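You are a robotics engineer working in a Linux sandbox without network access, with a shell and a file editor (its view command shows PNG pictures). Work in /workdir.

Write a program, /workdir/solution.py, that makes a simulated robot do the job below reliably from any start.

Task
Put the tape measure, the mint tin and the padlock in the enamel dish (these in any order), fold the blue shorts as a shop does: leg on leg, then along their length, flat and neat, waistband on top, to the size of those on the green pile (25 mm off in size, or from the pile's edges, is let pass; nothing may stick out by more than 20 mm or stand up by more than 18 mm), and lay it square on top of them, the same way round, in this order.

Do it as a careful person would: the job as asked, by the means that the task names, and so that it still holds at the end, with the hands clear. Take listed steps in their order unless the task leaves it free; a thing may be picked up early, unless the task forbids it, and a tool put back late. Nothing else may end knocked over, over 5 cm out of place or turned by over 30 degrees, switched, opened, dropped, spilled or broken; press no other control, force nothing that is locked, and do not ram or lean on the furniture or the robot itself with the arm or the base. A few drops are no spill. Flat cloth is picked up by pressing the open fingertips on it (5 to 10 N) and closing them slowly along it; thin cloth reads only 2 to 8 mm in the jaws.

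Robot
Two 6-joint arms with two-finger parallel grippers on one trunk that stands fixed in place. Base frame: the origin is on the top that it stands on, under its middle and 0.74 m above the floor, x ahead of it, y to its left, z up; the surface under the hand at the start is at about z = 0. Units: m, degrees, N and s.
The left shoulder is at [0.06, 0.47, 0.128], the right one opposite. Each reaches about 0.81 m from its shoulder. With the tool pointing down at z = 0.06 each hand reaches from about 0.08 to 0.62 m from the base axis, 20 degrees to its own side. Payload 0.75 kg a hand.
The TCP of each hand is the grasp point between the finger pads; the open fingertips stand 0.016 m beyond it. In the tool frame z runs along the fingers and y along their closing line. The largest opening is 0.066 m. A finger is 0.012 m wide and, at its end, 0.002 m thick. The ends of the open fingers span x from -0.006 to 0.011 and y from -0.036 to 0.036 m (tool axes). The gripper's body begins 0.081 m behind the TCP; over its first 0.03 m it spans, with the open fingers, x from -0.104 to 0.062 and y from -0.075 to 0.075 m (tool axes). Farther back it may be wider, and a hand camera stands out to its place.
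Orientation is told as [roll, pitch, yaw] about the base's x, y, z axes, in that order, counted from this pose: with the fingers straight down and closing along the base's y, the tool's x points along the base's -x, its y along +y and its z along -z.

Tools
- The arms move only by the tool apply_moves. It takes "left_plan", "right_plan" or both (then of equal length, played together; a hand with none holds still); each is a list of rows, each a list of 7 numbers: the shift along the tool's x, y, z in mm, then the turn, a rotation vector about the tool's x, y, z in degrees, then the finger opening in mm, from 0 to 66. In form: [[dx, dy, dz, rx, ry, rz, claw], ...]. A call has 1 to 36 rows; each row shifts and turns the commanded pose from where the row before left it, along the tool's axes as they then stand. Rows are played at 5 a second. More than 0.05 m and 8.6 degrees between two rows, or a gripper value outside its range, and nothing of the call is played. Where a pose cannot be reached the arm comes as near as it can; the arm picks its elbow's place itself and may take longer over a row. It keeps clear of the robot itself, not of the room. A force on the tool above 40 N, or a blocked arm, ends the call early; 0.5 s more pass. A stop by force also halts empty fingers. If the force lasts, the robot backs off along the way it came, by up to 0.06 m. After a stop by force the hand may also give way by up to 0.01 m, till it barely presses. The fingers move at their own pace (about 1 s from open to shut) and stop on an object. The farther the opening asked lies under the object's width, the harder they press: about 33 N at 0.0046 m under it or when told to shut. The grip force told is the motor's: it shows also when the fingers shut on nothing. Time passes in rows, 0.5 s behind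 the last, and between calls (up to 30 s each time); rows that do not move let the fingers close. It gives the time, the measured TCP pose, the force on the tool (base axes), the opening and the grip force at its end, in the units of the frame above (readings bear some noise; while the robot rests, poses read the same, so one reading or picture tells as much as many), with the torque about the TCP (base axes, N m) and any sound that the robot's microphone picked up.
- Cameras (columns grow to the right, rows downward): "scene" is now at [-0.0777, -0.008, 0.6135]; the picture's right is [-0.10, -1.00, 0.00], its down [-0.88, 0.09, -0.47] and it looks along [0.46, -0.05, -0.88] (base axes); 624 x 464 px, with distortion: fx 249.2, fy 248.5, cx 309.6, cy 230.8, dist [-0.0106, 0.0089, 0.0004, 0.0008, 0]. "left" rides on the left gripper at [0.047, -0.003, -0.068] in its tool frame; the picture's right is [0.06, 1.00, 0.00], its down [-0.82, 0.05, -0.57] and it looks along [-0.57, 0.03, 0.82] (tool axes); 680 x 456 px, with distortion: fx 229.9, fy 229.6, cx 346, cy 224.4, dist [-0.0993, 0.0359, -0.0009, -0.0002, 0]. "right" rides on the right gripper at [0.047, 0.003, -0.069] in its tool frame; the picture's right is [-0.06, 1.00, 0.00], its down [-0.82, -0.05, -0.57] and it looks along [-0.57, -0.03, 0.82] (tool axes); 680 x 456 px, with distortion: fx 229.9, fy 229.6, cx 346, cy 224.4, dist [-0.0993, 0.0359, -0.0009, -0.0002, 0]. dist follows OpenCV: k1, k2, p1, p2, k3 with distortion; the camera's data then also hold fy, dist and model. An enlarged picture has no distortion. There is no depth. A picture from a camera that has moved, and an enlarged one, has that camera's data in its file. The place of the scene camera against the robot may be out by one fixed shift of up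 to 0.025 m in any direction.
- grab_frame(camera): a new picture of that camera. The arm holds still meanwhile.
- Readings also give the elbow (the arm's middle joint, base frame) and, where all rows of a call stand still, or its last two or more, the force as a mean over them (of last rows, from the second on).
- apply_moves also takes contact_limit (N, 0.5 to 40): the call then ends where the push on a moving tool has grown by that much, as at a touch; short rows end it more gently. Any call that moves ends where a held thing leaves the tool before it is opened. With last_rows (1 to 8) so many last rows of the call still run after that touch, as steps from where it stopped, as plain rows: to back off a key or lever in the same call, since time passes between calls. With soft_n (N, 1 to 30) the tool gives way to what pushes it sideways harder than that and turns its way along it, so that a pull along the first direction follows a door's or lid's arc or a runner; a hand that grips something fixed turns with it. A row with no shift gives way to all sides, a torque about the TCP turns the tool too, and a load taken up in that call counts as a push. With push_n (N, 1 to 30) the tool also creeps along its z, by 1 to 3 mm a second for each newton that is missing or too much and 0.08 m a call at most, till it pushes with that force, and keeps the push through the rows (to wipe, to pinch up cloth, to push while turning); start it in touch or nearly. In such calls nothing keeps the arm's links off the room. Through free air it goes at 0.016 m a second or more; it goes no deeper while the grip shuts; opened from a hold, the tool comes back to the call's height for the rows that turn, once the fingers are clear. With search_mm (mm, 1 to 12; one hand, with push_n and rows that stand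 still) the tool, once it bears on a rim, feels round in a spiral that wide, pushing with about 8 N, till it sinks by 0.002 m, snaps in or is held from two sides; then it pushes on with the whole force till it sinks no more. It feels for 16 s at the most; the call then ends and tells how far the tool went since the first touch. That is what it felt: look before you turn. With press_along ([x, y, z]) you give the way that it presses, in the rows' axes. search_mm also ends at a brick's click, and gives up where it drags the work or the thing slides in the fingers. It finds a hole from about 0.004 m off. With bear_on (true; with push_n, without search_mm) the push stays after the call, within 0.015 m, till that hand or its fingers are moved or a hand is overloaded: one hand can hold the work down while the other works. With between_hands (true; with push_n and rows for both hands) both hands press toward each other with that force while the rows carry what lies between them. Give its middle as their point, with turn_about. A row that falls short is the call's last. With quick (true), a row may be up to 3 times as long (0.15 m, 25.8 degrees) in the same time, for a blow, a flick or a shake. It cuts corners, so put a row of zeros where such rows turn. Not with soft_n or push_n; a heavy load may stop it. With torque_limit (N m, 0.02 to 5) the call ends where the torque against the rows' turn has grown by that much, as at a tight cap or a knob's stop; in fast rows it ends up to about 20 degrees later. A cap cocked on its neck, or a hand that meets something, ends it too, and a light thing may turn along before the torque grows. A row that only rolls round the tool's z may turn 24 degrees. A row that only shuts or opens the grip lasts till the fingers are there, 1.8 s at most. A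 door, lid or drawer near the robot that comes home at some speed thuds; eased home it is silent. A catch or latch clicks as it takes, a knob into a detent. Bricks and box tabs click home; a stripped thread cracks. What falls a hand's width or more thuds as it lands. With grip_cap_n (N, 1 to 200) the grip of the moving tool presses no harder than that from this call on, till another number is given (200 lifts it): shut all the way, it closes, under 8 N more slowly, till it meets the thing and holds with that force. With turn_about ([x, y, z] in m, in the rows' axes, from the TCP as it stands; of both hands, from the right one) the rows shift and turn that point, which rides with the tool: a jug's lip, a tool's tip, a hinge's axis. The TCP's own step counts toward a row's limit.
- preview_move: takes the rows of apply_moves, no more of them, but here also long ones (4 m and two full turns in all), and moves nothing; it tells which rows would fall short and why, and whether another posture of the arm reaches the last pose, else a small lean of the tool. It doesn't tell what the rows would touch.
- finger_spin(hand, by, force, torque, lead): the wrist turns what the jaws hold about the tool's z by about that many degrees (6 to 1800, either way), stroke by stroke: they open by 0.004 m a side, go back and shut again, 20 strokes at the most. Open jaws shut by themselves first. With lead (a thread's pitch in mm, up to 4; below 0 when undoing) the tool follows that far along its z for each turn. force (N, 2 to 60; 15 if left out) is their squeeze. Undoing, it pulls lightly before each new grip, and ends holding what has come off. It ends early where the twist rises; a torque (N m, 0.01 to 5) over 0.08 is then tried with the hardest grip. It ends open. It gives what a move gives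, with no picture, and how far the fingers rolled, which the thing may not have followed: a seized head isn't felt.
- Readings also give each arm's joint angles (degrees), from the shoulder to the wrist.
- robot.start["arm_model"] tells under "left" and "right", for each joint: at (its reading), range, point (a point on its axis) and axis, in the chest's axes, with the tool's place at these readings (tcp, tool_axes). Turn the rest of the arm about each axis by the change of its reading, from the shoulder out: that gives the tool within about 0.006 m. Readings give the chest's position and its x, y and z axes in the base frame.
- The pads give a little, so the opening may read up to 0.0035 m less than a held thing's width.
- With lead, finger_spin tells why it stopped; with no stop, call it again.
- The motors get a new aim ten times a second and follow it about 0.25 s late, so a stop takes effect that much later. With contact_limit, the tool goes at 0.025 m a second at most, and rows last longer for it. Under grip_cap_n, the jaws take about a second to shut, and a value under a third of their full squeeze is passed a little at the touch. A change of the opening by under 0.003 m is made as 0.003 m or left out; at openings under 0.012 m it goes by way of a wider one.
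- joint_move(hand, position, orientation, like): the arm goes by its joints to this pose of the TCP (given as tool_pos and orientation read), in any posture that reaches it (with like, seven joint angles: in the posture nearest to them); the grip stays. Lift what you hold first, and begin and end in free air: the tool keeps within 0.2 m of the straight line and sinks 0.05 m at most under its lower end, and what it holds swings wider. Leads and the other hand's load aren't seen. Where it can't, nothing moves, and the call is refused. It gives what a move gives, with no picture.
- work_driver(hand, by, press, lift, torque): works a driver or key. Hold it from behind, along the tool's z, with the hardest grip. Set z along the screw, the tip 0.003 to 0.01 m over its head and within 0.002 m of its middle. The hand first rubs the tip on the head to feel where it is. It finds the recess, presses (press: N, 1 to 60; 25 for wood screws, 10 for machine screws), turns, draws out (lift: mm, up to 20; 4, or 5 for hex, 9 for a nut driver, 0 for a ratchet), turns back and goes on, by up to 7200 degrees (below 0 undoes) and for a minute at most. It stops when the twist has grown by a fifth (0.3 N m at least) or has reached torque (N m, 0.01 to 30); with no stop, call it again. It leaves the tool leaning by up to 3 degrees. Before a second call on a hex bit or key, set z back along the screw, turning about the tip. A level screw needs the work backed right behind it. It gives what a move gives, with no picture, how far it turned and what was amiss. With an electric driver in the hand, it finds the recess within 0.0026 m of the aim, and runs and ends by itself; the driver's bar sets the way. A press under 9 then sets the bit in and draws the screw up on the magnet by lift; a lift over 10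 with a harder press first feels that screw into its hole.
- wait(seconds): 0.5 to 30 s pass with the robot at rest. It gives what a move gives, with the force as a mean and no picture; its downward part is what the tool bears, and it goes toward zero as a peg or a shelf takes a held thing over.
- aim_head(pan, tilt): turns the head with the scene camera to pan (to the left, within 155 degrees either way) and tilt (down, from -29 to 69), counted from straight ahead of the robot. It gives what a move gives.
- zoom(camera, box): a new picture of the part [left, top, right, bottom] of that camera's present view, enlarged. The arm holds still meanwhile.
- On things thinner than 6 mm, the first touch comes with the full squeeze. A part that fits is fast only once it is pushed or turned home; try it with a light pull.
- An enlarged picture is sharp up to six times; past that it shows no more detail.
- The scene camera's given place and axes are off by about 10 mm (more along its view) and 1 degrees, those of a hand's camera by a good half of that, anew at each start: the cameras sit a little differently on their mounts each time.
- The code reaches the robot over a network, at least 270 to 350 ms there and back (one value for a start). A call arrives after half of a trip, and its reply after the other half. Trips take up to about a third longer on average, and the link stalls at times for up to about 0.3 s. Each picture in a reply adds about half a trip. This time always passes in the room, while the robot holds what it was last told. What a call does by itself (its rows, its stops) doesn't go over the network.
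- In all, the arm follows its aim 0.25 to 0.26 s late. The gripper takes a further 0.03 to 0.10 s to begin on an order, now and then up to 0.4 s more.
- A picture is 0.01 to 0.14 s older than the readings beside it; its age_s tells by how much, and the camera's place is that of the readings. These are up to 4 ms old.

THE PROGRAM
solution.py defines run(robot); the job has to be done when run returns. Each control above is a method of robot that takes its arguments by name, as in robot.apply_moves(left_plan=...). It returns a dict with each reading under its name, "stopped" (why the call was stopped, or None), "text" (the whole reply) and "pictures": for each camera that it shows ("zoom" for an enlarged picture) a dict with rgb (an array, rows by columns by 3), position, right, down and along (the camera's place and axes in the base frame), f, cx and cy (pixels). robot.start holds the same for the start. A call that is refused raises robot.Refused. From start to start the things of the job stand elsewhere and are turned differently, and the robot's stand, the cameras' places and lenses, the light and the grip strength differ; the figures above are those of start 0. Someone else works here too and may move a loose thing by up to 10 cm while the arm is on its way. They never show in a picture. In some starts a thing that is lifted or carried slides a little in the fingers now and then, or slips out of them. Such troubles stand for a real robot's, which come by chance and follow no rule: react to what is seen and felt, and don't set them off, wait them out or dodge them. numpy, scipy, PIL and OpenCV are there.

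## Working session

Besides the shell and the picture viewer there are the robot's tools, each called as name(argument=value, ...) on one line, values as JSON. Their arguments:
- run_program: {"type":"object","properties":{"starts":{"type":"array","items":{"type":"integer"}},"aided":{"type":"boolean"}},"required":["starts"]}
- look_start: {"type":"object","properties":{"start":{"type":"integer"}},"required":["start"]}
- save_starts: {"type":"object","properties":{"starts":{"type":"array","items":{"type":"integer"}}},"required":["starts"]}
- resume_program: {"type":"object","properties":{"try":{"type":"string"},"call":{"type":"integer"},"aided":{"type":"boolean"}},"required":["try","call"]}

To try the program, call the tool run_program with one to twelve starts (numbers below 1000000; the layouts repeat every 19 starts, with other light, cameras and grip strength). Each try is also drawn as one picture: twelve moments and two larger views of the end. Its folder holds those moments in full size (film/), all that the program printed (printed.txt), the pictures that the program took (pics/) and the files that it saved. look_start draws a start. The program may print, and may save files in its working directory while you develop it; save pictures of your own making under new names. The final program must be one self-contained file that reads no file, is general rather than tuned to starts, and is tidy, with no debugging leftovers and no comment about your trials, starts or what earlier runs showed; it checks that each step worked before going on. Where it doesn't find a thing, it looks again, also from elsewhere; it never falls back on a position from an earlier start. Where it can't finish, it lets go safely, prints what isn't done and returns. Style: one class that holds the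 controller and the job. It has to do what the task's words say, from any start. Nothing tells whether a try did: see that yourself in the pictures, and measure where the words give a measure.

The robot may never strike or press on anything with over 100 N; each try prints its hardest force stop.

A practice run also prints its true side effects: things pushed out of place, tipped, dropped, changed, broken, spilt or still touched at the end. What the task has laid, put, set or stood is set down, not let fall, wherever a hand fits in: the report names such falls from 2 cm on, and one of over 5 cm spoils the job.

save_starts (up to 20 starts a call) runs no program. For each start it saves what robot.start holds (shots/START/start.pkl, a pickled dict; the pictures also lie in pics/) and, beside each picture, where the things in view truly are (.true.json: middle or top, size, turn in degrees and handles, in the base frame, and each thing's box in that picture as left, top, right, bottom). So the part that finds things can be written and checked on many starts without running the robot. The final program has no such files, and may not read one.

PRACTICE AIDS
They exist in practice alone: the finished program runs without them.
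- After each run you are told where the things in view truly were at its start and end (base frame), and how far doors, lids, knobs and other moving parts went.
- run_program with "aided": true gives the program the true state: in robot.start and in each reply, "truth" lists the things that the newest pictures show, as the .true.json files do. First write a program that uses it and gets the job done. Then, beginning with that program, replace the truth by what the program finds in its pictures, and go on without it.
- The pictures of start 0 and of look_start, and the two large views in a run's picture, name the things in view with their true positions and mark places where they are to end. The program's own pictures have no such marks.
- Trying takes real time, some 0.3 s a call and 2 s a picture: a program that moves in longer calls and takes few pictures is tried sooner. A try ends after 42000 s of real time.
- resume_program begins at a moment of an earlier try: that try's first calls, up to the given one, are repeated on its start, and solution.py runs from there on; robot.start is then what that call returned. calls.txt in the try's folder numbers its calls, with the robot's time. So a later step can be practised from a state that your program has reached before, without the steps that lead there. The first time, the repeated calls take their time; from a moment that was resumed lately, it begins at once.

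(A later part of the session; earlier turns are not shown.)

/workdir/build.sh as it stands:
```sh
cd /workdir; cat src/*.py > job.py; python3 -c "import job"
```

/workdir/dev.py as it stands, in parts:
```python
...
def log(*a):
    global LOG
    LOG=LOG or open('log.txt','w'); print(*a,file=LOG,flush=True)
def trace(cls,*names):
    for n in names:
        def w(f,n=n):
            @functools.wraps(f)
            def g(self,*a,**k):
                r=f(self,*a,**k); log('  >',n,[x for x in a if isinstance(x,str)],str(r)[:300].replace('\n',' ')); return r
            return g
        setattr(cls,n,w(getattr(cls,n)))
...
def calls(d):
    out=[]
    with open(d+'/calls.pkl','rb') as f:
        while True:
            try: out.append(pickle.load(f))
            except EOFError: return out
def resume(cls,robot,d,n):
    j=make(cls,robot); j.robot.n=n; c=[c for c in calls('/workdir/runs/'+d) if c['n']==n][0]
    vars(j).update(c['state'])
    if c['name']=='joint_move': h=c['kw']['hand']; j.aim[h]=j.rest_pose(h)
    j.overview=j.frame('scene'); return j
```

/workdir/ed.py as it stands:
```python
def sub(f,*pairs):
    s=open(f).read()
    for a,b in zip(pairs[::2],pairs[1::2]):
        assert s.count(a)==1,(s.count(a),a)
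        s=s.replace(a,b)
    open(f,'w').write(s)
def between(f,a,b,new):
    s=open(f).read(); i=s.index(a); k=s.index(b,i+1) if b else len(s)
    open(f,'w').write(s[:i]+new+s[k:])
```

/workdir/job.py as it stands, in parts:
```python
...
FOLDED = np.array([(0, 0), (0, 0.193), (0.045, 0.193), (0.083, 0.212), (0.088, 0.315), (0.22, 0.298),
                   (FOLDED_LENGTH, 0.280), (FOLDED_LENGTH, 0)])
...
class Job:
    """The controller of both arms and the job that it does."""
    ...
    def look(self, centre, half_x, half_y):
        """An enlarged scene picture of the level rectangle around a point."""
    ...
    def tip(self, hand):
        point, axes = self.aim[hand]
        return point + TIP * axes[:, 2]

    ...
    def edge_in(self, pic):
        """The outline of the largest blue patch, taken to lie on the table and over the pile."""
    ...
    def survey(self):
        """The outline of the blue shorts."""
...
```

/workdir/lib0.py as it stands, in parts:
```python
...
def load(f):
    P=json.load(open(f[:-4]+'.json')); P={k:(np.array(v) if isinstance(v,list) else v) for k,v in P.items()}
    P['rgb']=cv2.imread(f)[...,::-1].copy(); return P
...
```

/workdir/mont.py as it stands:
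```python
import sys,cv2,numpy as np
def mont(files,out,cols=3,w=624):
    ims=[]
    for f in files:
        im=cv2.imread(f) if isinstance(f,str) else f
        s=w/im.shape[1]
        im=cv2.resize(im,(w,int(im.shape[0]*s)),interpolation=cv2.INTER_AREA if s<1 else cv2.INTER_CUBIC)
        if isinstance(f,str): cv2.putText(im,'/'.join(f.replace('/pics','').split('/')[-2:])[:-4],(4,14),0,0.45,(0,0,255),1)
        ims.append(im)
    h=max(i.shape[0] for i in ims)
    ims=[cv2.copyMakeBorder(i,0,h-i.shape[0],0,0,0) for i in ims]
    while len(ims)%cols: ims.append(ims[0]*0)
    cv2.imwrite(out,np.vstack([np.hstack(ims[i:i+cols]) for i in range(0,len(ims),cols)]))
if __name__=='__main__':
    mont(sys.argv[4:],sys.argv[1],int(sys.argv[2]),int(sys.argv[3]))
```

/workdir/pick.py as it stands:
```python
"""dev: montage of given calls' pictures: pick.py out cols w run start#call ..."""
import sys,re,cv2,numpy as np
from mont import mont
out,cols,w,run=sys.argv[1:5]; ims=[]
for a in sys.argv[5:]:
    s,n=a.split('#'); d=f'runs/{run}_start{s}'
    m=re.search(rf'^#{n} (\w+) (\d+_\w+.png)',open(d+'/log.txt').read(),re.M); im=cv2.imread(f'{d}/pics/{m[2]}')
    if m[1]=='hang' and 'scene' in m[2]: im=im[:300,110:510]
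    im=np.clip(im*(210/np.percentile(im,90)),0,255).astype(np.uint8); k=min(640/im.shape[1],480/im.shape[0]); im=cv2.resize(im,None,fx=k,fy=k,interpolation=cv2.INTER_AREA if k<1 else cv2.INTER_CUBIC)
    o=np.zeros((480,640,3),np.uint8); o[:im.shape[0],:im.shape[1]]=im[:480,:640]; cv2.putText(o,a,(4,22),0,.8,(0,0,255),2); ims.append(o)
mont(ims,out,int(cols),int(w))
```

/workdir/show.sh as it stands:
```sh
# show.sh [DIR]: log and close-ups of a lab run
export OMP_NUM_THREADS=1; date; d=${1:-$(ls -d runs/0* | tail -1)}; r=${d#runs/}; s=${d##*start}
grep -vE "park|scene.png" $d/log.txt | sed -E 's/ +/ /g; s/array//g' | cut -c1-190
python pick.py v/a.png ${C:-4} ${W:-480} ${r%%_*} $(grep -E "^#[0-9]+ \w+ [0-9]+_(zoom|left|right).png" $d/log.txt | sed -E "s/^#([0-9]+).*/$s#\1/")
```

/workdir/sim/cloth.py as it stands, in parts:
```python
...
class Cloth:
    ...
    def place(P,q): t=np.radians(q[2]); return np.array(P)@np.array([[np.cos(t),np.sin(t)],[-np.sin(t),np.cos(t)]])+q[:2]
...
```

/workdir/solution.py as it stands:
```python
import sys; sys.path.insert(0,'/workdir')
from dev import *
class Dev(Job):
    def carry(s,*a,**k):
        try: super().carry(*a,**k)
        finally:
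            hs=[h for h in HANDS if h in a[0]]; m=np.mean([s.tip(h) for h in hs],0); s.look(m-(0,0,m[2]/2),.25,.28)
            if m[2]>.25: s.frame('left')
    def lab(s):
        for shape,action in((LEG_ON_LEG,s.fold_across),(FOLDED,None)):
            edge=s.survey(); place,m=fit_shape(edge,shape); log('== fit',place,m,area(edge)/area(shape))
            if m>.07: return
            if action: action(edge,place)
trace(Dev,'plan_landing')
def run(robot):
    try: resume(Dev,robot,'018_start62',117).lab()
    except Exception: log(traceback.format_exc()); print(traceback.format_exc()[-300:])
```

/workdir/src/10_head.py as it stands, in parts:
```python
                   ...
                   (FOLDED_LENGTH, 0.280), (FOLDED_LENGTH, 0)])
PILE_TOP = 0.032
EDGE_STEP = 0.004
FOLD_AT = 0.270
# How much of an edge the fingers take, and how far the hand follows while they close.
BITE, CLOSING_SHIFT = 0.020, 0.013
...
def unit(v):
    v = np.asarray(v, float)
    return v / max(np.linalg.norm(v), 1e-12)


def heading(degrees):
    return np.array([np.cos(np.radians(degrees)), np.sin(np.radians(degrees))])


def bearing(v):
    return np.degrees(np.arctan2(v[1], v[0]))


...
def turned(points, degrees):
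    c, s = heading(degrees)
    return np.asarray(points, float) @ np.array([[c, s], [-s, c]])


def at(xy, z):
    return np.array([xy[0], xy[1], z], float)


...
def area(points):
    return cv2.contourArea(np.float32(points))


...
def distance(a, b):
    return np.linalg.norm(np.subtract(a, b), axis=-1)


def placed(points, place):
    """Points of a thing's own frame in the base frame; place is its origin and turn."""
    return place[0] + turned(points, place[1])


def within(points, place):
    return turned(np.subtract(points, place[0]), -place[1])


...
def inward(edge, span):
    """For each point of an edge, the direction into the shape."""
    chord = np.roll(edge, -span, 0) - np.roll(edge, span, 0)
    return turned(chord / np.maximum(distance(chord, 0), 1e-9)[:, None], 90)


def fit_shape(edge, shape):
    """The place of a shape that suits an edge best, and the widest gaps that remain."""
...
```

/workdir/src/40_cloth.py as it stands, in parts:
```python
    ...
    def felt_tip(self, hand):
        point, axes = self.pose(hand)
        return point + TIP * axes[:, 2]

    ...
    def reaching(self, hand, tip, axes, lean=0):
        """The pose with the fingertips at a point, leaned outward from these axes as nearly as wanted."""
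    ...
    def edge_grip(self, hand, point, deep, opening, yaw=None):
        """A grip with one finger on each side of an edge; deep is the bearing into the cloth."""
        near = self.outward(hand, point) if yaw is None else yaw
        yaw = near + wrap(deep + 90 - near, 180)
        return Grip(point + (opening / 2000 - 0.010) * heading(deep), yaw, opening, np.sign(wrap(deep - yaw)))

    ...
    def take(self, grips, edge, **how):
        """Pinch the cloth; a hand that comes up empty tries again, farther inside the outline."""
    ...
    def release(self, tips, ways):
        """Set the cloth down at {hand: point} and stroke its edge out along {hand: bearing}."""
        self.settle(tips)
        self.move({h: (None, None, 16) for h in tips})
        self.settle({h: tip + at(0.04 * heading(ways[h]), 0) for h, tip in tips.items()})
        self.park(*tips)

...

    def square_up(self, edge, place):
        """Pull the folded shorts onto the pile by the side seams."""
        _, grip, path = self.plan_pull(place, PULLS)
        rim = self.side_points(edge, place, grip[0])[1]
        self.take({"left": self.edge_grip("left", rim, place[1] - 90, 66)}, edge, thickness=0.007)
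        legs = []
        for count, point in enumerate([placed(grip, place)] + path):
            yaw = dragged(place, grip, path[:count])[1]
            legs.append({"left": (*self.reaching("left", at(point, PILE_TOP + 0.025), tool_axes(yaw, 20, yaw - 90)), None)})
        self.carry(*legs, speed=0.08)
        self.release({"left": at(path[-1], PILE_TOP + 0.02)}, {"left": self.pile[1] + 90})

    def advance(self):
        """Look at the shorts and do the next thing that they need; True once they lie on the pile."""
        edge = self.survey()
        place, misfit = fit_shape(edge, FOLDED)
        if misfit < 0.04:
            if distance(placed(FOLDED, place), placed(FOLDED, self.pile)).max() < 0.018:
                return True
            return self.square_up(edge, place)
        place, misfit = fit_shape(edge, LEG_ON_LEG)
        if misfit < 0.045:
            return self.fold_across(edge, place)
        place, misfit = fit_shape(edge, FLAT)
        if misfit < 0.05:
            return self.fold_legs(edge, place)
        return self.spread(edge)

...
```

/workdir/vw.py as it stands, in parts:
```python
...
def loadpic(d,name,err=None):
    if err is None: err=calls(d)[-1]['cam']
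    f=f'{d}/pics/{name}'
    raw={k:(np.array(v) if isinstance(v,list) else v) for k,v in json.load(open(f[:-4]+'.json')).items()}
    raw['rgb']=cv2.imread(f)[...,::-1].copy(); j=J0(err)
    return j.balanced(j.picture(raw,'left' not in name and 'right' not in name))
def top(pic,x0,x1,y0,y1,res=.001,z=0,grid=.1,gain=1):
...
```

View /workdir/v/a.png

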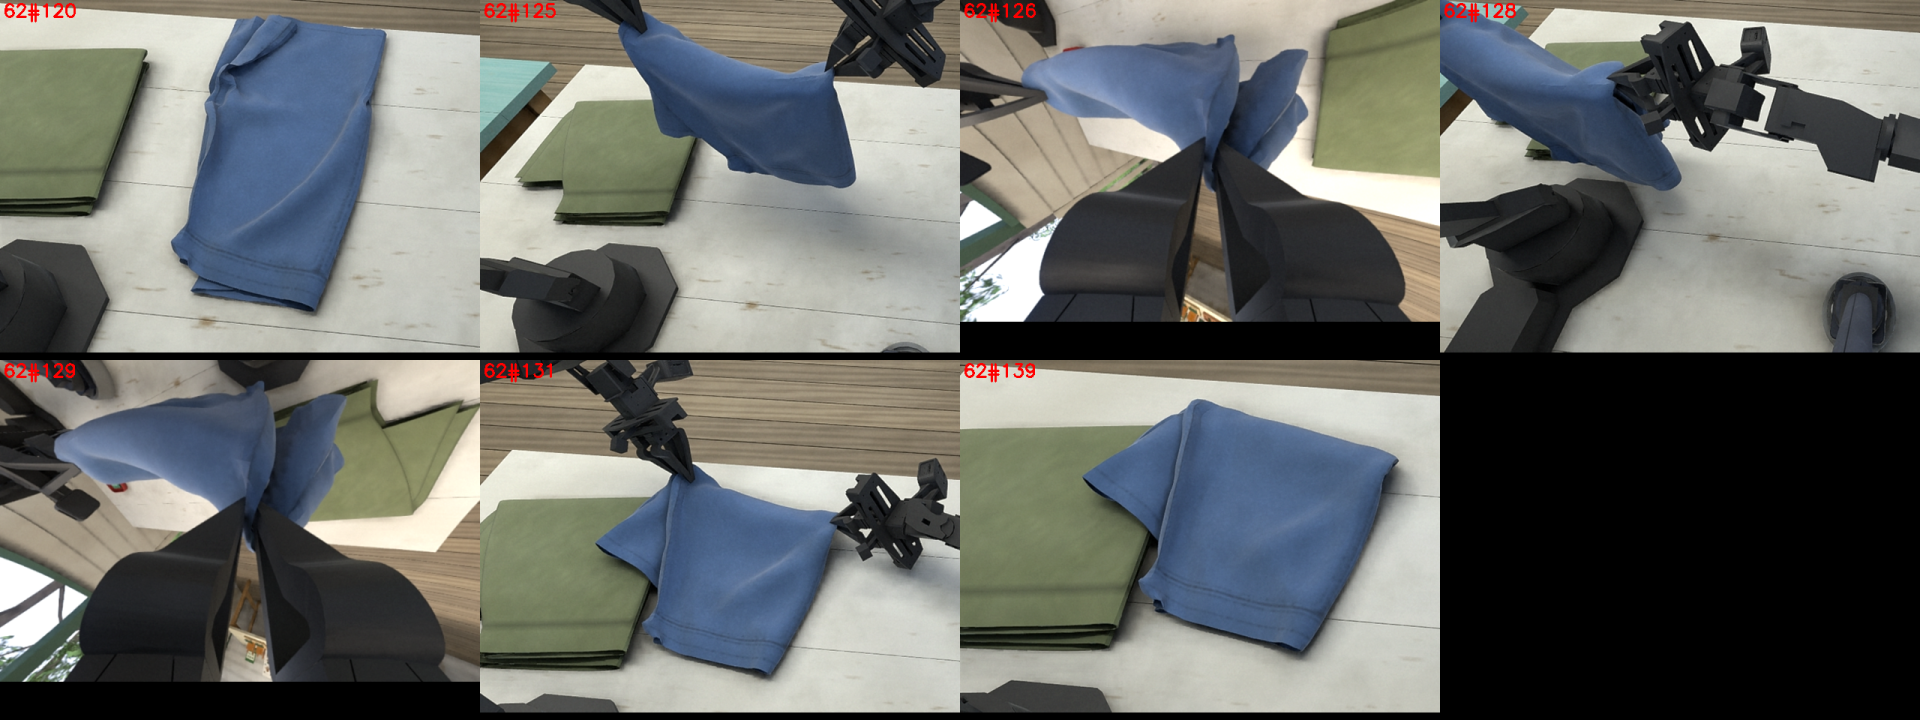

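```bash
cd /workdir
cat > lab5.py <<'E'
import sys; sys.path.insert(0,'/workdir')
from dev import *
class Dev(Job):
    def carry(s,*a,**k):
        for leg in a:
            try: super().carry(leg,**k)
            finally: s.look((.36,s.tip('left')[1]-.08,.03),.22,.26)
    def lab(s):
        for shape,action in((FOLDED,s.square_up),(FOLDED,None)):
            edge=s.survey(); place,m=fit_shape(edge,shape); log('== fit',place,m,area(edge)/area(shape),'pile',s.pile)
            if m>.07: return
            if action: action(edge,place)
trace(Dev,'plan_pull')
def run(robot):
    try: resume(Dev,robot,'019_start62',137).lab()
    except Exception: log(traceback.format_exc()); print(traceback.format_exc()[-300:])
E
cp lab5.py solution.py
```

```text
(no output)
```

resume_program(try="019_start62", call=137, aided=true)

```text
start 62: the program ran to its end; ended at 287 s after 18 calls; force stops 0; side effects: none; picture: runs/020_start62/film.png
truly, at the start (base frame, m): tape measure middle [0.393, -0.428, 0.01], turned -7.0 degrees; pocket dish top [0.26, -0.31, 0.004], turned 90.0 degrees; mint tin middle [0.418, -0.257, 0.009], turned 69.0 degrees; padlock middle [0.484, -0.143, 0.008], turned 164.0 degrees; blue shorts middle [0.337, 0.089, 0.029], its own corners (two of the hem, then the upper outer ends) [[0.417, 0.039, 0.008], [0.41, 0.156, 0.001], [0.26, 0.098, 0.002], [0.379, -0.001, 0.005]], the middle of its top edge [0.273, -0.007, 0.002], 20% lying open; folded green shorts middle [0.335, 0.604, 0.024], turned 98.0 degrees; folded green shorts middle [0.34, 0.613, 0.008], turned 95.0 degrees; enamel dish middle [0.26, -0.31, 0.013], turned 90.0 degrees
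truly, at the end (base frame, m): tape measure middle [0.229, -0.283, 0.014], turned 90.0 degrees; pocket dish top [0.26, -0.31, 0.004], turned 90.0 degrees; mint tin middle [0.302, -0.308, 0.013], turned 87.0 degrees; padlock middle [0.232, -0.334, 0.012], turned 87.0 degrees; blue shorts middle [0.35, 0.511, 0.037], its own corners (two of the hem, then the upper outer ends) [[0.281, 0.727, 0.033], [0.259, 0.719, 0.049], [0.217, 0.419, 0.008], [0.211, 0.423, 0.036]], the middle of its top edge [0.319, 0.296, 0.015], 31% lying open; folded green shorts middle [0.336, 0.604, 0.024], turned 97.0 degrees; folded green shorts middle [0.34, 0.613, 0.008], turned 95.0 degrees; enamel dish middle [0.26, -0.31, 0.013], turned 90.0 degrees
```

```bash
cd /workdir && C=3 W=640 sh show.sh
```

```text
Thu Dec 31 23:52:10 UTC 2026
#140 survey 176_zoom.png ([[0.387, 0.53, 0.036], [0.367, 0.516, 0.055], [0.254, 0.406, 0.008], [0.258, 0.415, 0.021]], [0.219, 0.246, 0.014], 0.3, 0.07)
== fit (([0.2275, 0.2408]), -8.52937180925914) 0.0189368380076235 0.9614723004515405 pile (([0.2108, 0.4251]), 6.40185747358145)
 > plan_pull [] (0.09061217143932629, ([0.19, 0.25]), [([0.3558, 0.5579]), ([0.3498, 0.6982])])
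#141 261.1|20 pinch l p=[0.452 0.488 0.052] e=[-2. 3. -2.] F=[-0.9, 0.4, 4.8] w=66.0 
#142 263.5|77 pinch l p=[0.453 0.471 0.051] e=[ 0. -1. -4.] F=[0.2, 1.0, 11.5] w=6.8 
#143 265.4|119 carry l p=[0.447 0.462 0.066] e=[-7. -3. -6.] F=[-3.7, -0.9, -0.2] w=4.3 
#144 carry 180_zoom.png ([[0.412, 0.509, 0.04], [0.382, 0.507, 0.058], [0.253, 0.406, 0.007], [0.258, 0.415, 0.02]], [0.219, 0.246, 0.014], 0.28, 0.082)
#145 268.8|202 carry l p=[0.354 0.559 0.067] e=[ 0. -4. -5.] F=[3.6, -0.3, -0.1] w=4.3 
#146 carry 182_zoom.png ([[0.298, 0.58, 0.04], [0.274, 0.565, 0.057], [0.216, 0.407, 0.009], [0.217, 0.414, 0.028]], [0.25, 0.247, 0.015], 0.29, 0.081)
#147 272.1|283 carry l p=[0.346 0.692 0.067] e=[ -1. -11. -5.] F=[-2.0, -5.2, -0.3] w=4.3 
#148 carry 185_zoom.png ([[0.291, 0.714, 0.039], [0.268, 0.703, 0.057], [0.217, 0.42, 0.008], [0.21, 0.425, 0.037]], [0.312, 0.291, 0.014], 0.31, 0.081)
#149 273.8|330 settle l p=[0.348 0.703 0.067] e=[ -1. -11. -5.] F=[-2.3, -6.2, -1.2] w=4.3 
#150 280.1|455 release l p=[0.348 0.704 0.067] e=[ -1. -11. -5.] F=[1.2, 0.5, -0.1] w=16.4 
#151 282.1|491 settle l p=[0.342 0.748 0.068] e=[-2. -6. -4.] F=[-0.9, -2.9, -0.3] w=16.7 
#155 survey 192_zoom.png ([[0.281, 0.727, 0.033], [0.259, 0.719, 0.049], [0.217, 0.419, 0.008], [0.211, 0.423, 0.036]], [0.319, 0.296, 0.015], 0.31, 0.074)
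== fit (([0.2885, 0.3171]), 28.02119113552687) 0.06015727590253928 1.0858170312067585 pile (([0.2108, 0.4251]), 6.40185747358145)
```

View /workdir/v/a.png

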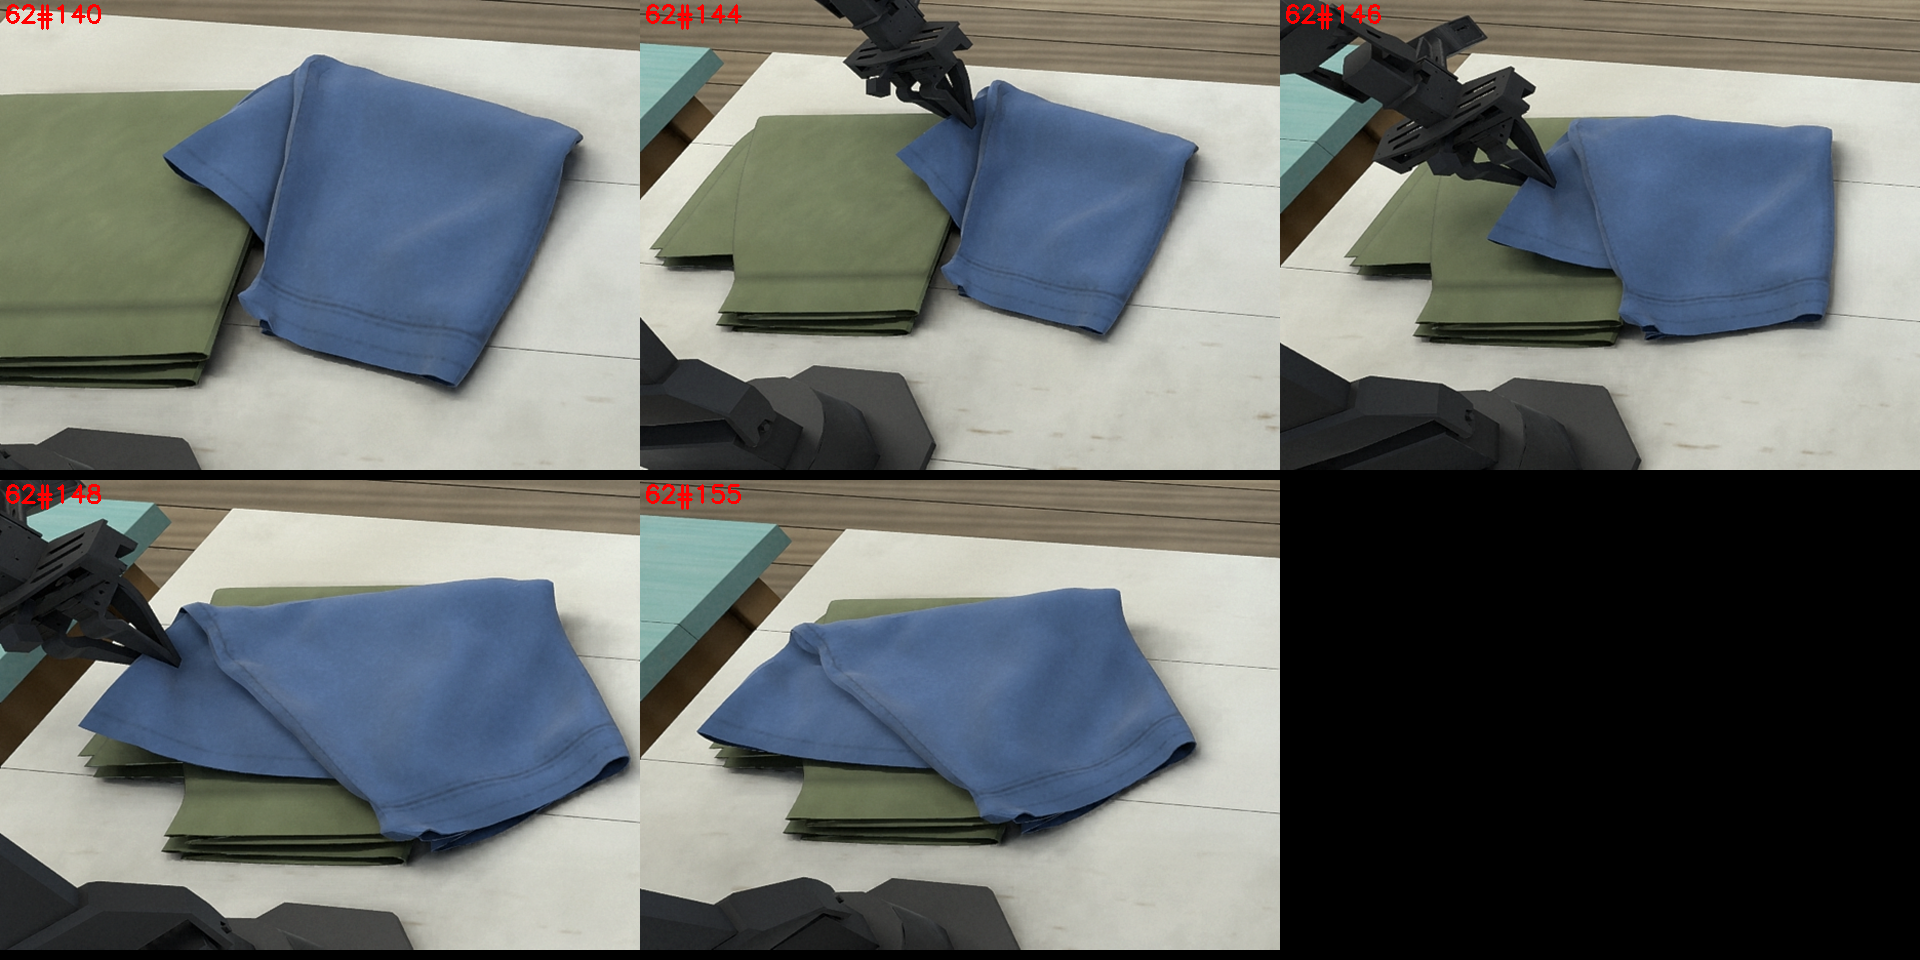

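```bash
cd /workdir
python - <<'E'
from ed import *
f='src/40_cloth.py'
between(f,"    def square_up(","    def advance",'''    def corners(self, edge, place):
        """The corners of the folded shorts, allowing for the thickness that the camera sees aslant."""
        sight = edge - self.overview["position"][:2]
        behind = (inward(edge, 3) * sight).sum(1, keepdims=True) < 0
        edge = edge - behind * sight * 0.013 / self.overview["position"][2]
        waist_right, fold_right, fold_left = (edge[np.argmax(edge @ heading(place[1] + way))] for way in (-150, -40, 38))
        near = edge[distance(edge, waist_right) < 0.23]
        waist_left = near[np.argmax(near @ heading(bearing(fold_right - waist_right) + 145))]
        return np.array([waist_right, waist_left, fold_left, fold_right])

    def pull_corner(self, edge, corners, index, goal):
        """Take a corner of the folded shorts and draw it to a point."""
        turn = (self.pile[1] + bearing(corners[3] - corners[0])) / 2
        self.take({"left": self.edge_grip("left", corners[index], turn + INTO_CORNERS[index], 52)}, edge, thickness=0.007)
        start, axes = self.felt_tip("left")[:2], self.aim["left"][1]
        end = goal + start - corners[index]
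        self.carry(*[{"left": (*self.reaching("left", at(point, PILE_TOP + 0.035), axes), None)}
                     for point in (start, end)], speed=0.1)
        self.release({"left": at(end, PILE_TOP + 0.018)}, {"left": turn + INTO_CORNERS[index] + 180})

    def square_up(self, edge, place):
        """Walk the folded shorts onto the pile, a corner at a time; True once they lie square on it."""
        corners, goals = self.corners(edge, place), placed(CORNERS, self.pile)
        misses = goals - corners
        if abs(turned(misses, -self.pile[1])).max() < 0.014:
            return True
        index = np.argmin((misses * heading(self.pile[1] + INTO_CORNERS).T).sum(1))
        if within(corners[1], self.pile)[1] < 0.015:
            index = 1
        spare = max(distance(misses[3 - index], 0) - LEAD, 0)
        return self.pull_corner(edge, corners, index, goals[index] - spare * unit(misses[index]))

''')
sub('src/10_head.py',"PILE_TOP = 0.032\n",'''PILE_TOP = 0.032
# The corners of the folded shorts, the bearing from each into the cloth, and how far one may get ahead of the next.
CORNERS, INTO_CORNERS, LEAD = FOLDED[[0, 1, 6, 7]], np.array([45, -45, -130, 135]), 0.14
''')
E
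sh build.sh
cat > lab5.py <<'E'
import sys; sys.path.insert(0,'/workdir')
from dev import *
class Dev(Job):
    def carry(s,*a,**k):
        try: super().carry(*a,**k)
        finally: s.look((.36,s.tip('left')[1]-.08,.03),.22,.26)
    def lab(s):
        for k in range(5):
            edge=s.survey(); place,m=fit_shape(edge,FOLDED); log('== fit',place,m,area(edge)/area(FOLDED))
            log('miss',np.round(1000*(placed(CORNERS,s.pile)-s.corners(edge,place))).tolist())
            if m>.08 or k==4 or s.square_up(edge,place): return
def run(robot):
    try: resume(Dev,robot,'019_start62',137).lab()
    except Exception: log(traceback.format_exc()); print(traceback.format_exc()[-300:])
E
cp lab5.py solution.py
cat > t_corn.py <<'E'
import sys,json
from dev import *
from vw import loadpic
def state(d,n):
    c=[c for c in calls('runs/'+d) if c['n']==n][0]; j=Job.__new__(Job); vars(j).update(c['state']); j.reading=c['reply']
    raw=json.load(open(f"runs/{d}/pics/{c['pic'][:-4]}.json")); raw['rgb']=cv2.imread(f"runs/{d}/pics/{c['pic']}")[...,::-1]
    return j,c,raw
if __name__=='__main__':
  for d,n in(('020_start62',140),('020_start62',155)):
    j,c,raw=state(d,n); print({k:v for k,v in raw.items() if k!='rgb'})
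    print([t for t in c['reply']['truth'] if 'shorts' in t['name']])
E
python t_corn.py; sed -n 1,14p vw.py; python -c "
import json
for i,l in (json.load(open('layouts.json')).items() if isinstance(json.load(open('layouts.json')),dict) else enumerate(json.load(open('layouts.json')))): print(i,l)"
```

```text
{'position': [-0.0607, 0.0088, 0.6299], 'right': [0.0884, -0.9961, 0.0], 'down': [-0.7851, -0.0697, -0.6154], 'along': [0.613, 0.0544, -0.7882], 'f': 890.5, 'cx': 748.5, 'cy': 222.5, 'age_s': 0.094}
[{'name': 'blue shorts', 'centre': [0.391, 0.352, 0.015], 'corners': [[0.467, 0.206, 0.014], [0.536, 0.48, 0.01], [0.387, 0.53, 0.036], [0.219, 0.246, 0.014]], 'top_z': 0.07, 'own_corners': [[0.387, 0.53, 0.036], [0.367, 0.516, 0.055], [0.254, 0.406, 0.008], [0.258, 0.415, 0.021]], 'lies_open': 0.3, 'neck': [0.219, 0.246, 0.014]}, {'name': 'folded green shorts', 'centre': [0.335, 0.604, 0.024], 'size': [0.317, 0.278, 0.016], 'yaw': 98.0, 'tilt': 0, 'foot_top_z': [0.016, 0.032]}, {'name': 'folded green shorts', 'centre': [0.34, 0.613, 0.008], 'size': [0.317, 0.278, 0.016], 'yaw': 95.0, 'tilt': 0, 'foot_top_z': [-0.003, 0.018]}]
{'position': [-0.0607, 0.0088, 0.6299], 'right': [0.0884, -0.9961, 0.0], 'down': [-0.7851, -0.0697, -0.6154], 'along': [0.613, 0.0544, -0.7882], 'f': 742.5, 'cx': 814.7, 'cy': 226.1, 'age_s': 0.086}
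[{'name': 'blue shorts', 'centre': [0.35, 0.511, 0.037], 'corners': [[0.316, 0.296, 0.023], [0.48, 0.421, 0.047], [0.381, 0.719, 0.051], [0.259, 0.719, 0.049]], 'top_z': 0.074, 'own_corners': [[0.281, 0.727, 0.033], [0.259, 0.719, 0.049], [0.217, 0.419, 0.008], [0.211, 0.423, 0.036]], 'lies_open': 0.31, 'neck': [0.319, 0.296, 0.015]}, {'name': 'folded green shorts', 'centre': [0.336, 0.604, 0.024], 'size': [0.317, 0.278, 0.016], 'yaw': 97.0, 'tilt': 0, 'foot_top_z': [0.016, 0.032]}, {'name': 'folded green shorts', 'centre': [0.34, 0.613, 0.008], 'size': [0.317, 0.278, 0.016], 'yaw': 95.0, 'tilt': 0, 'foot_top_z': [-0.003, 0.018]}]
"""dev: load a run's picture with its calibration, top views"""
import json,cv2,numpy as np,glob
from dev import *
class J0(Job):
    def __init__(s,err): s.camera_error=err
def loadpic(d,name,err=None):
    if err is None: err=calls(d)[-1]['cam']
    f=f'{d}/pics/{name}'
    raw={k:(np.array(v) if isinstance(v,list) else v) for k,v in json.load(open(f[:-4]+'.json')).items()}
    raw['rgb']=cv2.imread(f)[...,::-1].copy(); j=J0(err)
    return j.balanced(j.picture(raw,'left' not in name and 'right' not in name))
def top(pic,x0,x1,y0,y1,res=.001,z=0,grid=.1,gain=1):
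    xs=np.arange(x1,x0,-res); ys=np.arange(y1,y0,-res); X,Y=np.meshgrid(xs,ys,indexing='ij')
    u=project(pic,np.c_[X.ravel(),Y.ravel(),np.full(X.size,z)]).reshape(*X.shape,2).astype(np.float32)
0 {'pile': [0.416, 0.495, 17.0], 'dish': [0.31, -0.36, 90.0], 'heap': [0.348, 0.095], 'far': None}
1 {'pile': [0.35, 0.453, 18.0], 'dish': [0.327, -0.295, -171.0], 'heap': [0.358, 0.049], 'far': 0.604}
2 {'pile': [0.366, 0.449, 11.0], 'dish': [0.26, -0.31, 90.0], 'heap': [0.354, 0.136], 'far': 0.602}
3 {'pile': [0.343, 0.541, 12.0], 'dish': [0.26, -0.31, 90.0], 'heap': [0.367, 0.13], 'far': None}
4 {'pile': [0.396, 0.553, -13.0], 'dish': [0.31, -0.31, 90.0], 'heap': [0.412, 0.06], 'far': 0.652}
5 {'pile': [0.335, 0.604, 8.0], 'dish': [0.26, -0.31, 90.0], 'heap': [0.337, 0.089], 'far': None}
6 {'pile': [0.372, 0.485, 7.0], 'dish': [0.31, -0.36, 90.0], 'heap': [0.378, 0.015], 'far': None}
7 {'pile': [0.347, 0.385, 7.0], 'dish': [0.38, -0.334, -29.0], 'heap': [0.337, 0.067], 'far': 0.654}
8 {'pile': None, 'dish': [0.26, -0.31, 90.0], 'heap': [0.299, 0.111], 'far': None}
9 {'pile': [0.361, 0.594, -2.0], 'dish': [0.361, -0.381, 11.0], 'heap': [0.312, 0.116], 'far': 0.608}
10 {'pile': [0.362, 0.445, -20.0], 'dish': [0.392, -0.389, 81.0], 'heap': [0.404, 0.053], 'far': 0.656}
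11 {'pile': [0.355, 0.506, 3.0], 'dish': [0.31, -0.36, 90.0], 'heap': [0.385, 0.028], 'far': 0.658}
12 {'pile': [0.34, 0.474, 20.0], 'dish': [0.334, -0.347, -180.0], 'heap': [0.279, 0.11], 'far': None}
13 {'pile': [0.335, 0.487, 18.0], 'dish': [0.26, -0.36, 90.0], 'heap': [0.337, 0.065], 'far': 0.6}
14 {'pile': [0.36, 0.544, 2.0], 'dish': [0.26, -0.31, 90.0], 'heap': [0.225, 0.079], 'far': 0.606}
15 {'pile': [0.334, 0.439, 12.0], 'dish': [0.31, -0.31, 90.0], 'heap': [0.324, 0.136], 'far': 0.652}
16 {'pile': [0.344, 0.532, -3.0], 'dish': [0.26, -0.31, 90.0], 'heap': [0.282, 0.111], 'far': 0.602}
17 {'pile': [0.331, 0.466, 11.0], 'dish': [0.31, -0.36, 90.0], 'heap': [0.386, 0.064], 'far': None}
18 {'pile': [0.328, 0.453, 13.0], 'dish': [0.31, -0.36, 90.0], 'heap': [0.289, 0.009], 'far': 0.656}
```

```bash
cd /workdir && cat > t_corn.py <<'E'
"""t_corn.py DIR#CALL ...: top views with the found corners and the pile template"""
import sys
from dev import *
from vw import loadpic,top
from mont import mont
def state(d,n):
    c=[c for c in calls('runs/'+d) if c['n']==n][0]; j=Job.__new__(Job); vars(j).update(c['state']); j.reading=c['reply']
    pic=loadpic('runs/'+d,c['pic'],c['cam']); j.overview=pic
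    return j,c,pic
if __name__=='__main__':
  ims=[]
  for a in sys.argv[1:]:
    d,n=a.split('#'); j,c,pic=state(d,int(n)); edge=j.edge_in(pic); place,m=fit_shape(edge,FOLDED); co=j.corners(edge,place)
    t=[t for t in c['reply'].get('truth',[]) if 'blue' in t['name']]
    y1=j.pile[0][1]+.42
    im=top(pic,.1,.65,y1-.7,y1); px=lambda p:(int((y1-p[1])*1000),int((.65-p[0])*1000))
    cv2.polylines(im,[np.array([px(p) for p in placed(FOLDED,j.pile)])],True,(0,255,0),1)
    for p in co: cv2.circle(im,px(p),4,(0,0,255),-1)
    for p in (t[0]['corners']+t[0]['own_corners'] if t else []): cv2.circle(im,px(p),4,(0,255,255),1)
    cv2.putText(im,a,(4,40),0,.6,(0,0,255),2); ims.append(im)
  mont(ims,'v/a.png',min(len(ims),3),640)
E
OMP_NUM_THREADS=1 python t_corn.py 020_start62#140 020_start62#155
```

```text
(no output)
```

View /workdir/v/a.png

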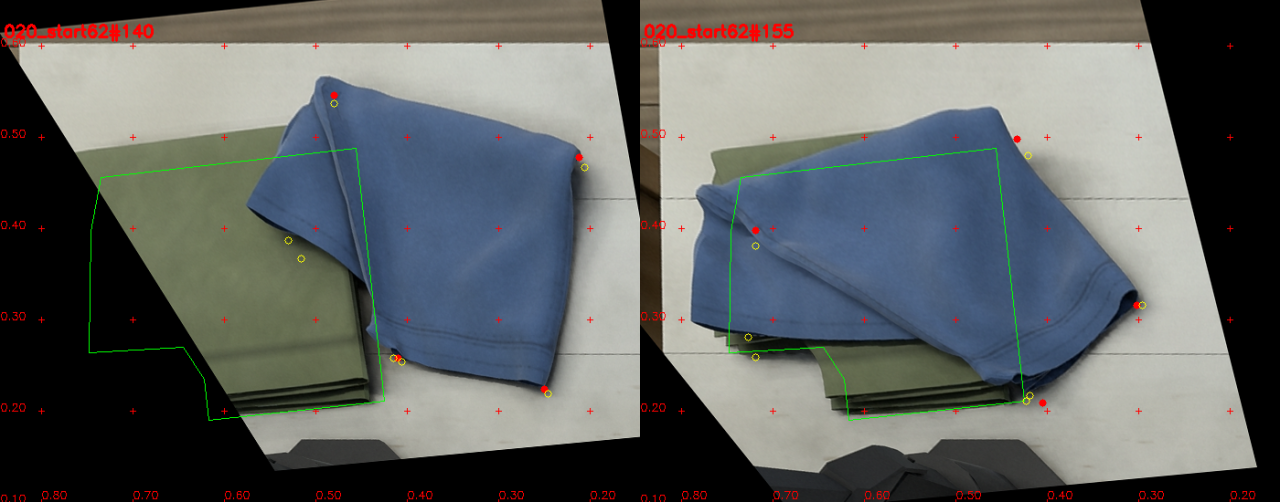

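```bash
cd /workdir && sed -i 's/behind \* sight \* 0.013/behind * sight * 0.018/' src/40_cloth.py && sh build.sh
```

```text
(no output)
```

resume_program(try="019_start62", call=137, aided=true)

```text
start 62: the program ran to its end; ended at 330 s after 47 calls; force stops 0; side effects: none; picture: runs/021_start62/film.png
truly, at the start (base frame, m): tape measure middle [0.393, -0.428, 0.01], turned -7.0 degrees; pocket dish top [0.26, -0.31, 0.004], turned 90.0 degrees; mint tin middle [0.418, -0.257, 0.009], turned 69.0 degrees; padlock middle [0.484, -0.143, 0.008], turned 164.0 degrees; blue shorts middle [0.337, 0.089, 0.029], its own corners (two of the hem, then the upper outer ends) [[0.417, 0.039, 0.008], [0.41, 0.156, 0.001], [0.26, 0.098, 0.002], [0.379, -0.001, 0.005]], the middle of its top edge [0.273, -0.007, 0.002], 20% lying open; folded green shorts middle [0.335, 0.604, 0.024], turned 98.0 degrees; folded green shorts middle [0.34, 0.613, 0.008], turned 95.0 degrees; enamel dish middle [0.26, -0.31, 0.013], turned 90.0 degrees
truly, at the end (base frame, m): tape measure middle [0.229, -0.283, 0.014], turned 90.0 degrees; pocket dish top [0.26, -0.31, 0.004], turned 90.0 degrees; mint tin middle [0.302, -0.308, 0.013], turned 87.0 degrees; padlock middle [0.232, -0.334, 0.012], turned 87.0 degrees; blue shorts middle [0.383, 0.55, 0.045], its own corners (two of the hem, then the upper outer ends) [[0.28, 0.642, 0.033], [0.27, 0.631, 0.039], [0.297, 0.439, 0.037], [0.195, 0.615, 0.046]], the middle of its top edge [0.281, 0.453, 0.039], 28% lying open; folded green shorts middle [0.331, 0.605, 0.024], turned 97.0 degrees; folded green shorts middle [0.336, 0.615, 0.008], turned 94.0 degrees; enamel dish middle [0.26,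 -0.31, 0.013], turned 90.0 degrees
```

```bash
cd /workdir && C=3 W=640 sh show.sh | grep -v release
```

```text
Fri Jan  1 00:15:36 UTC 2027
#140 survey 177_zoom.png ([[0.387, 0.53, 0.036], [0.367, 0.516, 0.055], [0.254, 0.406, 0.008], [0.258, 0.415, 0.021]], [0.219, 0.246, 0.014], 0.3, 0.07)
== fit (([0.2264, 0.2411]), -8.783499590356781) 0.01896977963745983 0.9616993014825895
miss [[-14.0, 176.0], [-70.0, 205.0], [-84.0, 259.0], [8.0, 244.0]]
#141 262.0|24 pinch l p=[0.267 0.402 0.025] e=[-1. -1. 2.] F=[-0.7, -1.1, 9.4] w=51.5 
#142 264.4|88 pinch l p=[0.272 0.394 0.021] e=[-4. 1. -2.] F=[-3.3, 2.6, 9.2] w=3.4 
#143 267.2|163 carry l p=[0.243 0.472 0.086] e=[-2. -2. 4.] F=[3.1, -0.9, 0.2] w=3.4 
#144 carry 181_zoom.png ([[0.387, 0.527, 0.034], [0.368, 0.516, 0.051], [0.25, 0.403, 0.01], [0.244, 0.474, 0.087]], [0.22, 0.315, 0.03], 0.27, 0.099)
#145 269.0|212 settle l p=[0.245 0.473 0.067] e=[-2. -3. 5.] F=[0.7, -1.5, 2.3] w=3.4 
#147 271.9|257 settle l p=[0.218 0.503 0.064] e=[-1. -2. 3.] F=[2.3, -0.9, -0.4] w=16.4 
#151 survey 189_zoom.png ([[0.387, 0.527, 0.034], [0.367, 0.515, 0.053], [0.251, 0.403, 0.009], [0.247, 0.488, 0.049]], [0.22, 0.316, 0.026], 0.28, 0.067)
== fit (([0.185 , 0.3354]), -26.43017745914155) 0.038196566226381526 0.9403016005489877
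miss [[-7.0, 19.0], [-195.0, 89.0], [-87.0, 258.0], [62.0, 230.0]]
#152 280.3|294 pinch l p=[0.388 0.517 0.053] e=[-1. 2. -1.] F=[1.4, 1.1, 1.3] w=51.8 
#153 282.2|342 pinch l p=[0.395 0.505 0.051] e=[-1. 1. -4.] F=[-1.9, -0.9, 12.1] w=3.7 
#154 284.5|406 carry l p=[0.32 0.534 0.081] e=[-0. -5. -2.] F=[3.9, -1.1, -0.9] w=3.4 
#155 carry 193_zoom.png ([[0.325, 0.536, 0.067], [0.311, 0.53, 0.082], [0.23, 0.395, 0.008], [0.209, 0.481, 0.04]], [0.216, 0.303, 0.025], 0.28, 0.092)
#156 286.2|459 settle l p=[0.32 0.54 0.07] e=[-1. -4. 3.] F=[1.5, -2.4, 1.3] w=3.4 
#158 289.1|554 settle l p=[0.302 0.574 0.065] e=[-1. -3. 1.] F=[0.4, -0.7, 0.5] w=15.5 
#162 survey 201_zoom.png ([[0.313, 0.557, 0.034], [0.298, 0.544, 0.045], [0.229, 0.395, 0.008], [0.206, 0.48, 0.039]], [0.215, 0.303, 0.025], 0.28, 0.07)
== fit (([0.1931, 0.2872]), -4.722688350058026) 0.03221447725685527 0.9473937109844695
miss [[-17.0, 147.0], [-14.0, 144.0], [-45.0, 196.0], [47.0, 191.0]]
#163 296.7|606 pinch l p=[0.496 0.529 0.047] e=[ 6. 2. 25.] F=[2.3, 1.7, 34.2] w=53.0 
#164 298.6|679 pinch l p=[0.488 0.514 0.051] e=[ 5. -4. 28.] F=[8.9, -0.1, 6.8] w=3.7 
#165 302.0|784 carry l p=[0.439 0.697 0.077] e=[-4. -8. -6.] F=[-4.4, -4.9, -1.9] w=3.1 
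#166 carry 205_zoom.png ([[0.278, 0.638, 0.034], [0.269, 0.622, 0.045], [0.298, 0.433, 0.03], [0.24, 0.506, 0.046]], [0.347, 0.363, 0.023], 0.29, 0.082)
#167 303.7|839 settle l p=[0.444 0.702 0.066] e=[ -4. -11. -5.] F=[-4.1, -5.7, -0.7] w=3.1 
#169 306.9|906 settle l p=[0.468 0.74 0.067] e=[-5. -7. -4.] F=[-4.3, -3.5, -0.6] w=16.1 
#173 survey 213_zoom.png ([[0.279, 0.642, 0.034], [0.271, 0.626, 0.045], [0.299, 0.437, 0.033], [0.243, 0.512, 0.045]], [0.349, 0.366, 0.024], 0.29, 0.081)
== fit (([0.3552, 0.3446]), 32.688652346602616) 0.02737253553256083 1.0323493640576007
miss [[-159.0, 69.0], [-54.0, 98.0], [20.0, 31.0], [-80.0, -34.0]]
#174 316.2|938 pinch l p=[0.253 0.512 0.055] e=[-1. 0. 1.] F=[1.1, 0.5, 1.4] w=52.1 
#175 318.0|980 pinch l p=[0.263 0.506 0.05 ] e=[-2. -1. -5.] F=[-5.7, 0.2, 13.1] w=3.4 
#176 320.6|1052 carry l p=[0.206 0.598 0.081] e=[-3. -7. -1.] F=[0.7, -2.7, -1.3] w=3.1 
#177 carry 217_zoom.png ([[0.28, 0.642, 0.033], [0.27, 0.628, 0.043], [0.295, 0.44, 0.036], [0.204, 0.597, 0.082]], [0.281, 0.451, 0.039], 0.28, 0.092)
#178 322.5|1112 settle l p=[0.212 0.607 0.069] e=[-1. -5. 2.] F=[1.1, -1.5, 1.0] w=3.1 
#180 325.3|1186 settle l p=[0.174 0.624 0.065] e=[ 0. -2. 0.] F=[2.6, 1.4, -0.3] w=16.1 
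#184 survey 225_zoom.png ([[0.28, 0.642, 0.033], [0.27, 0.631, 0.039], [0.297, 0.439, 0.037], [0.195, 0.615, 0.046]], [0.281, 0.453, 0.039], 0.28, 0.083)
== fit (([0.3291, 0.3612]), 28.678955000592303) 0.07177122050126233 1.1379890234014376
miss [[-84.0, 11.0], [-12.0, -1.0], [37.0, 18.0], [-55.0, -17.0]]
```

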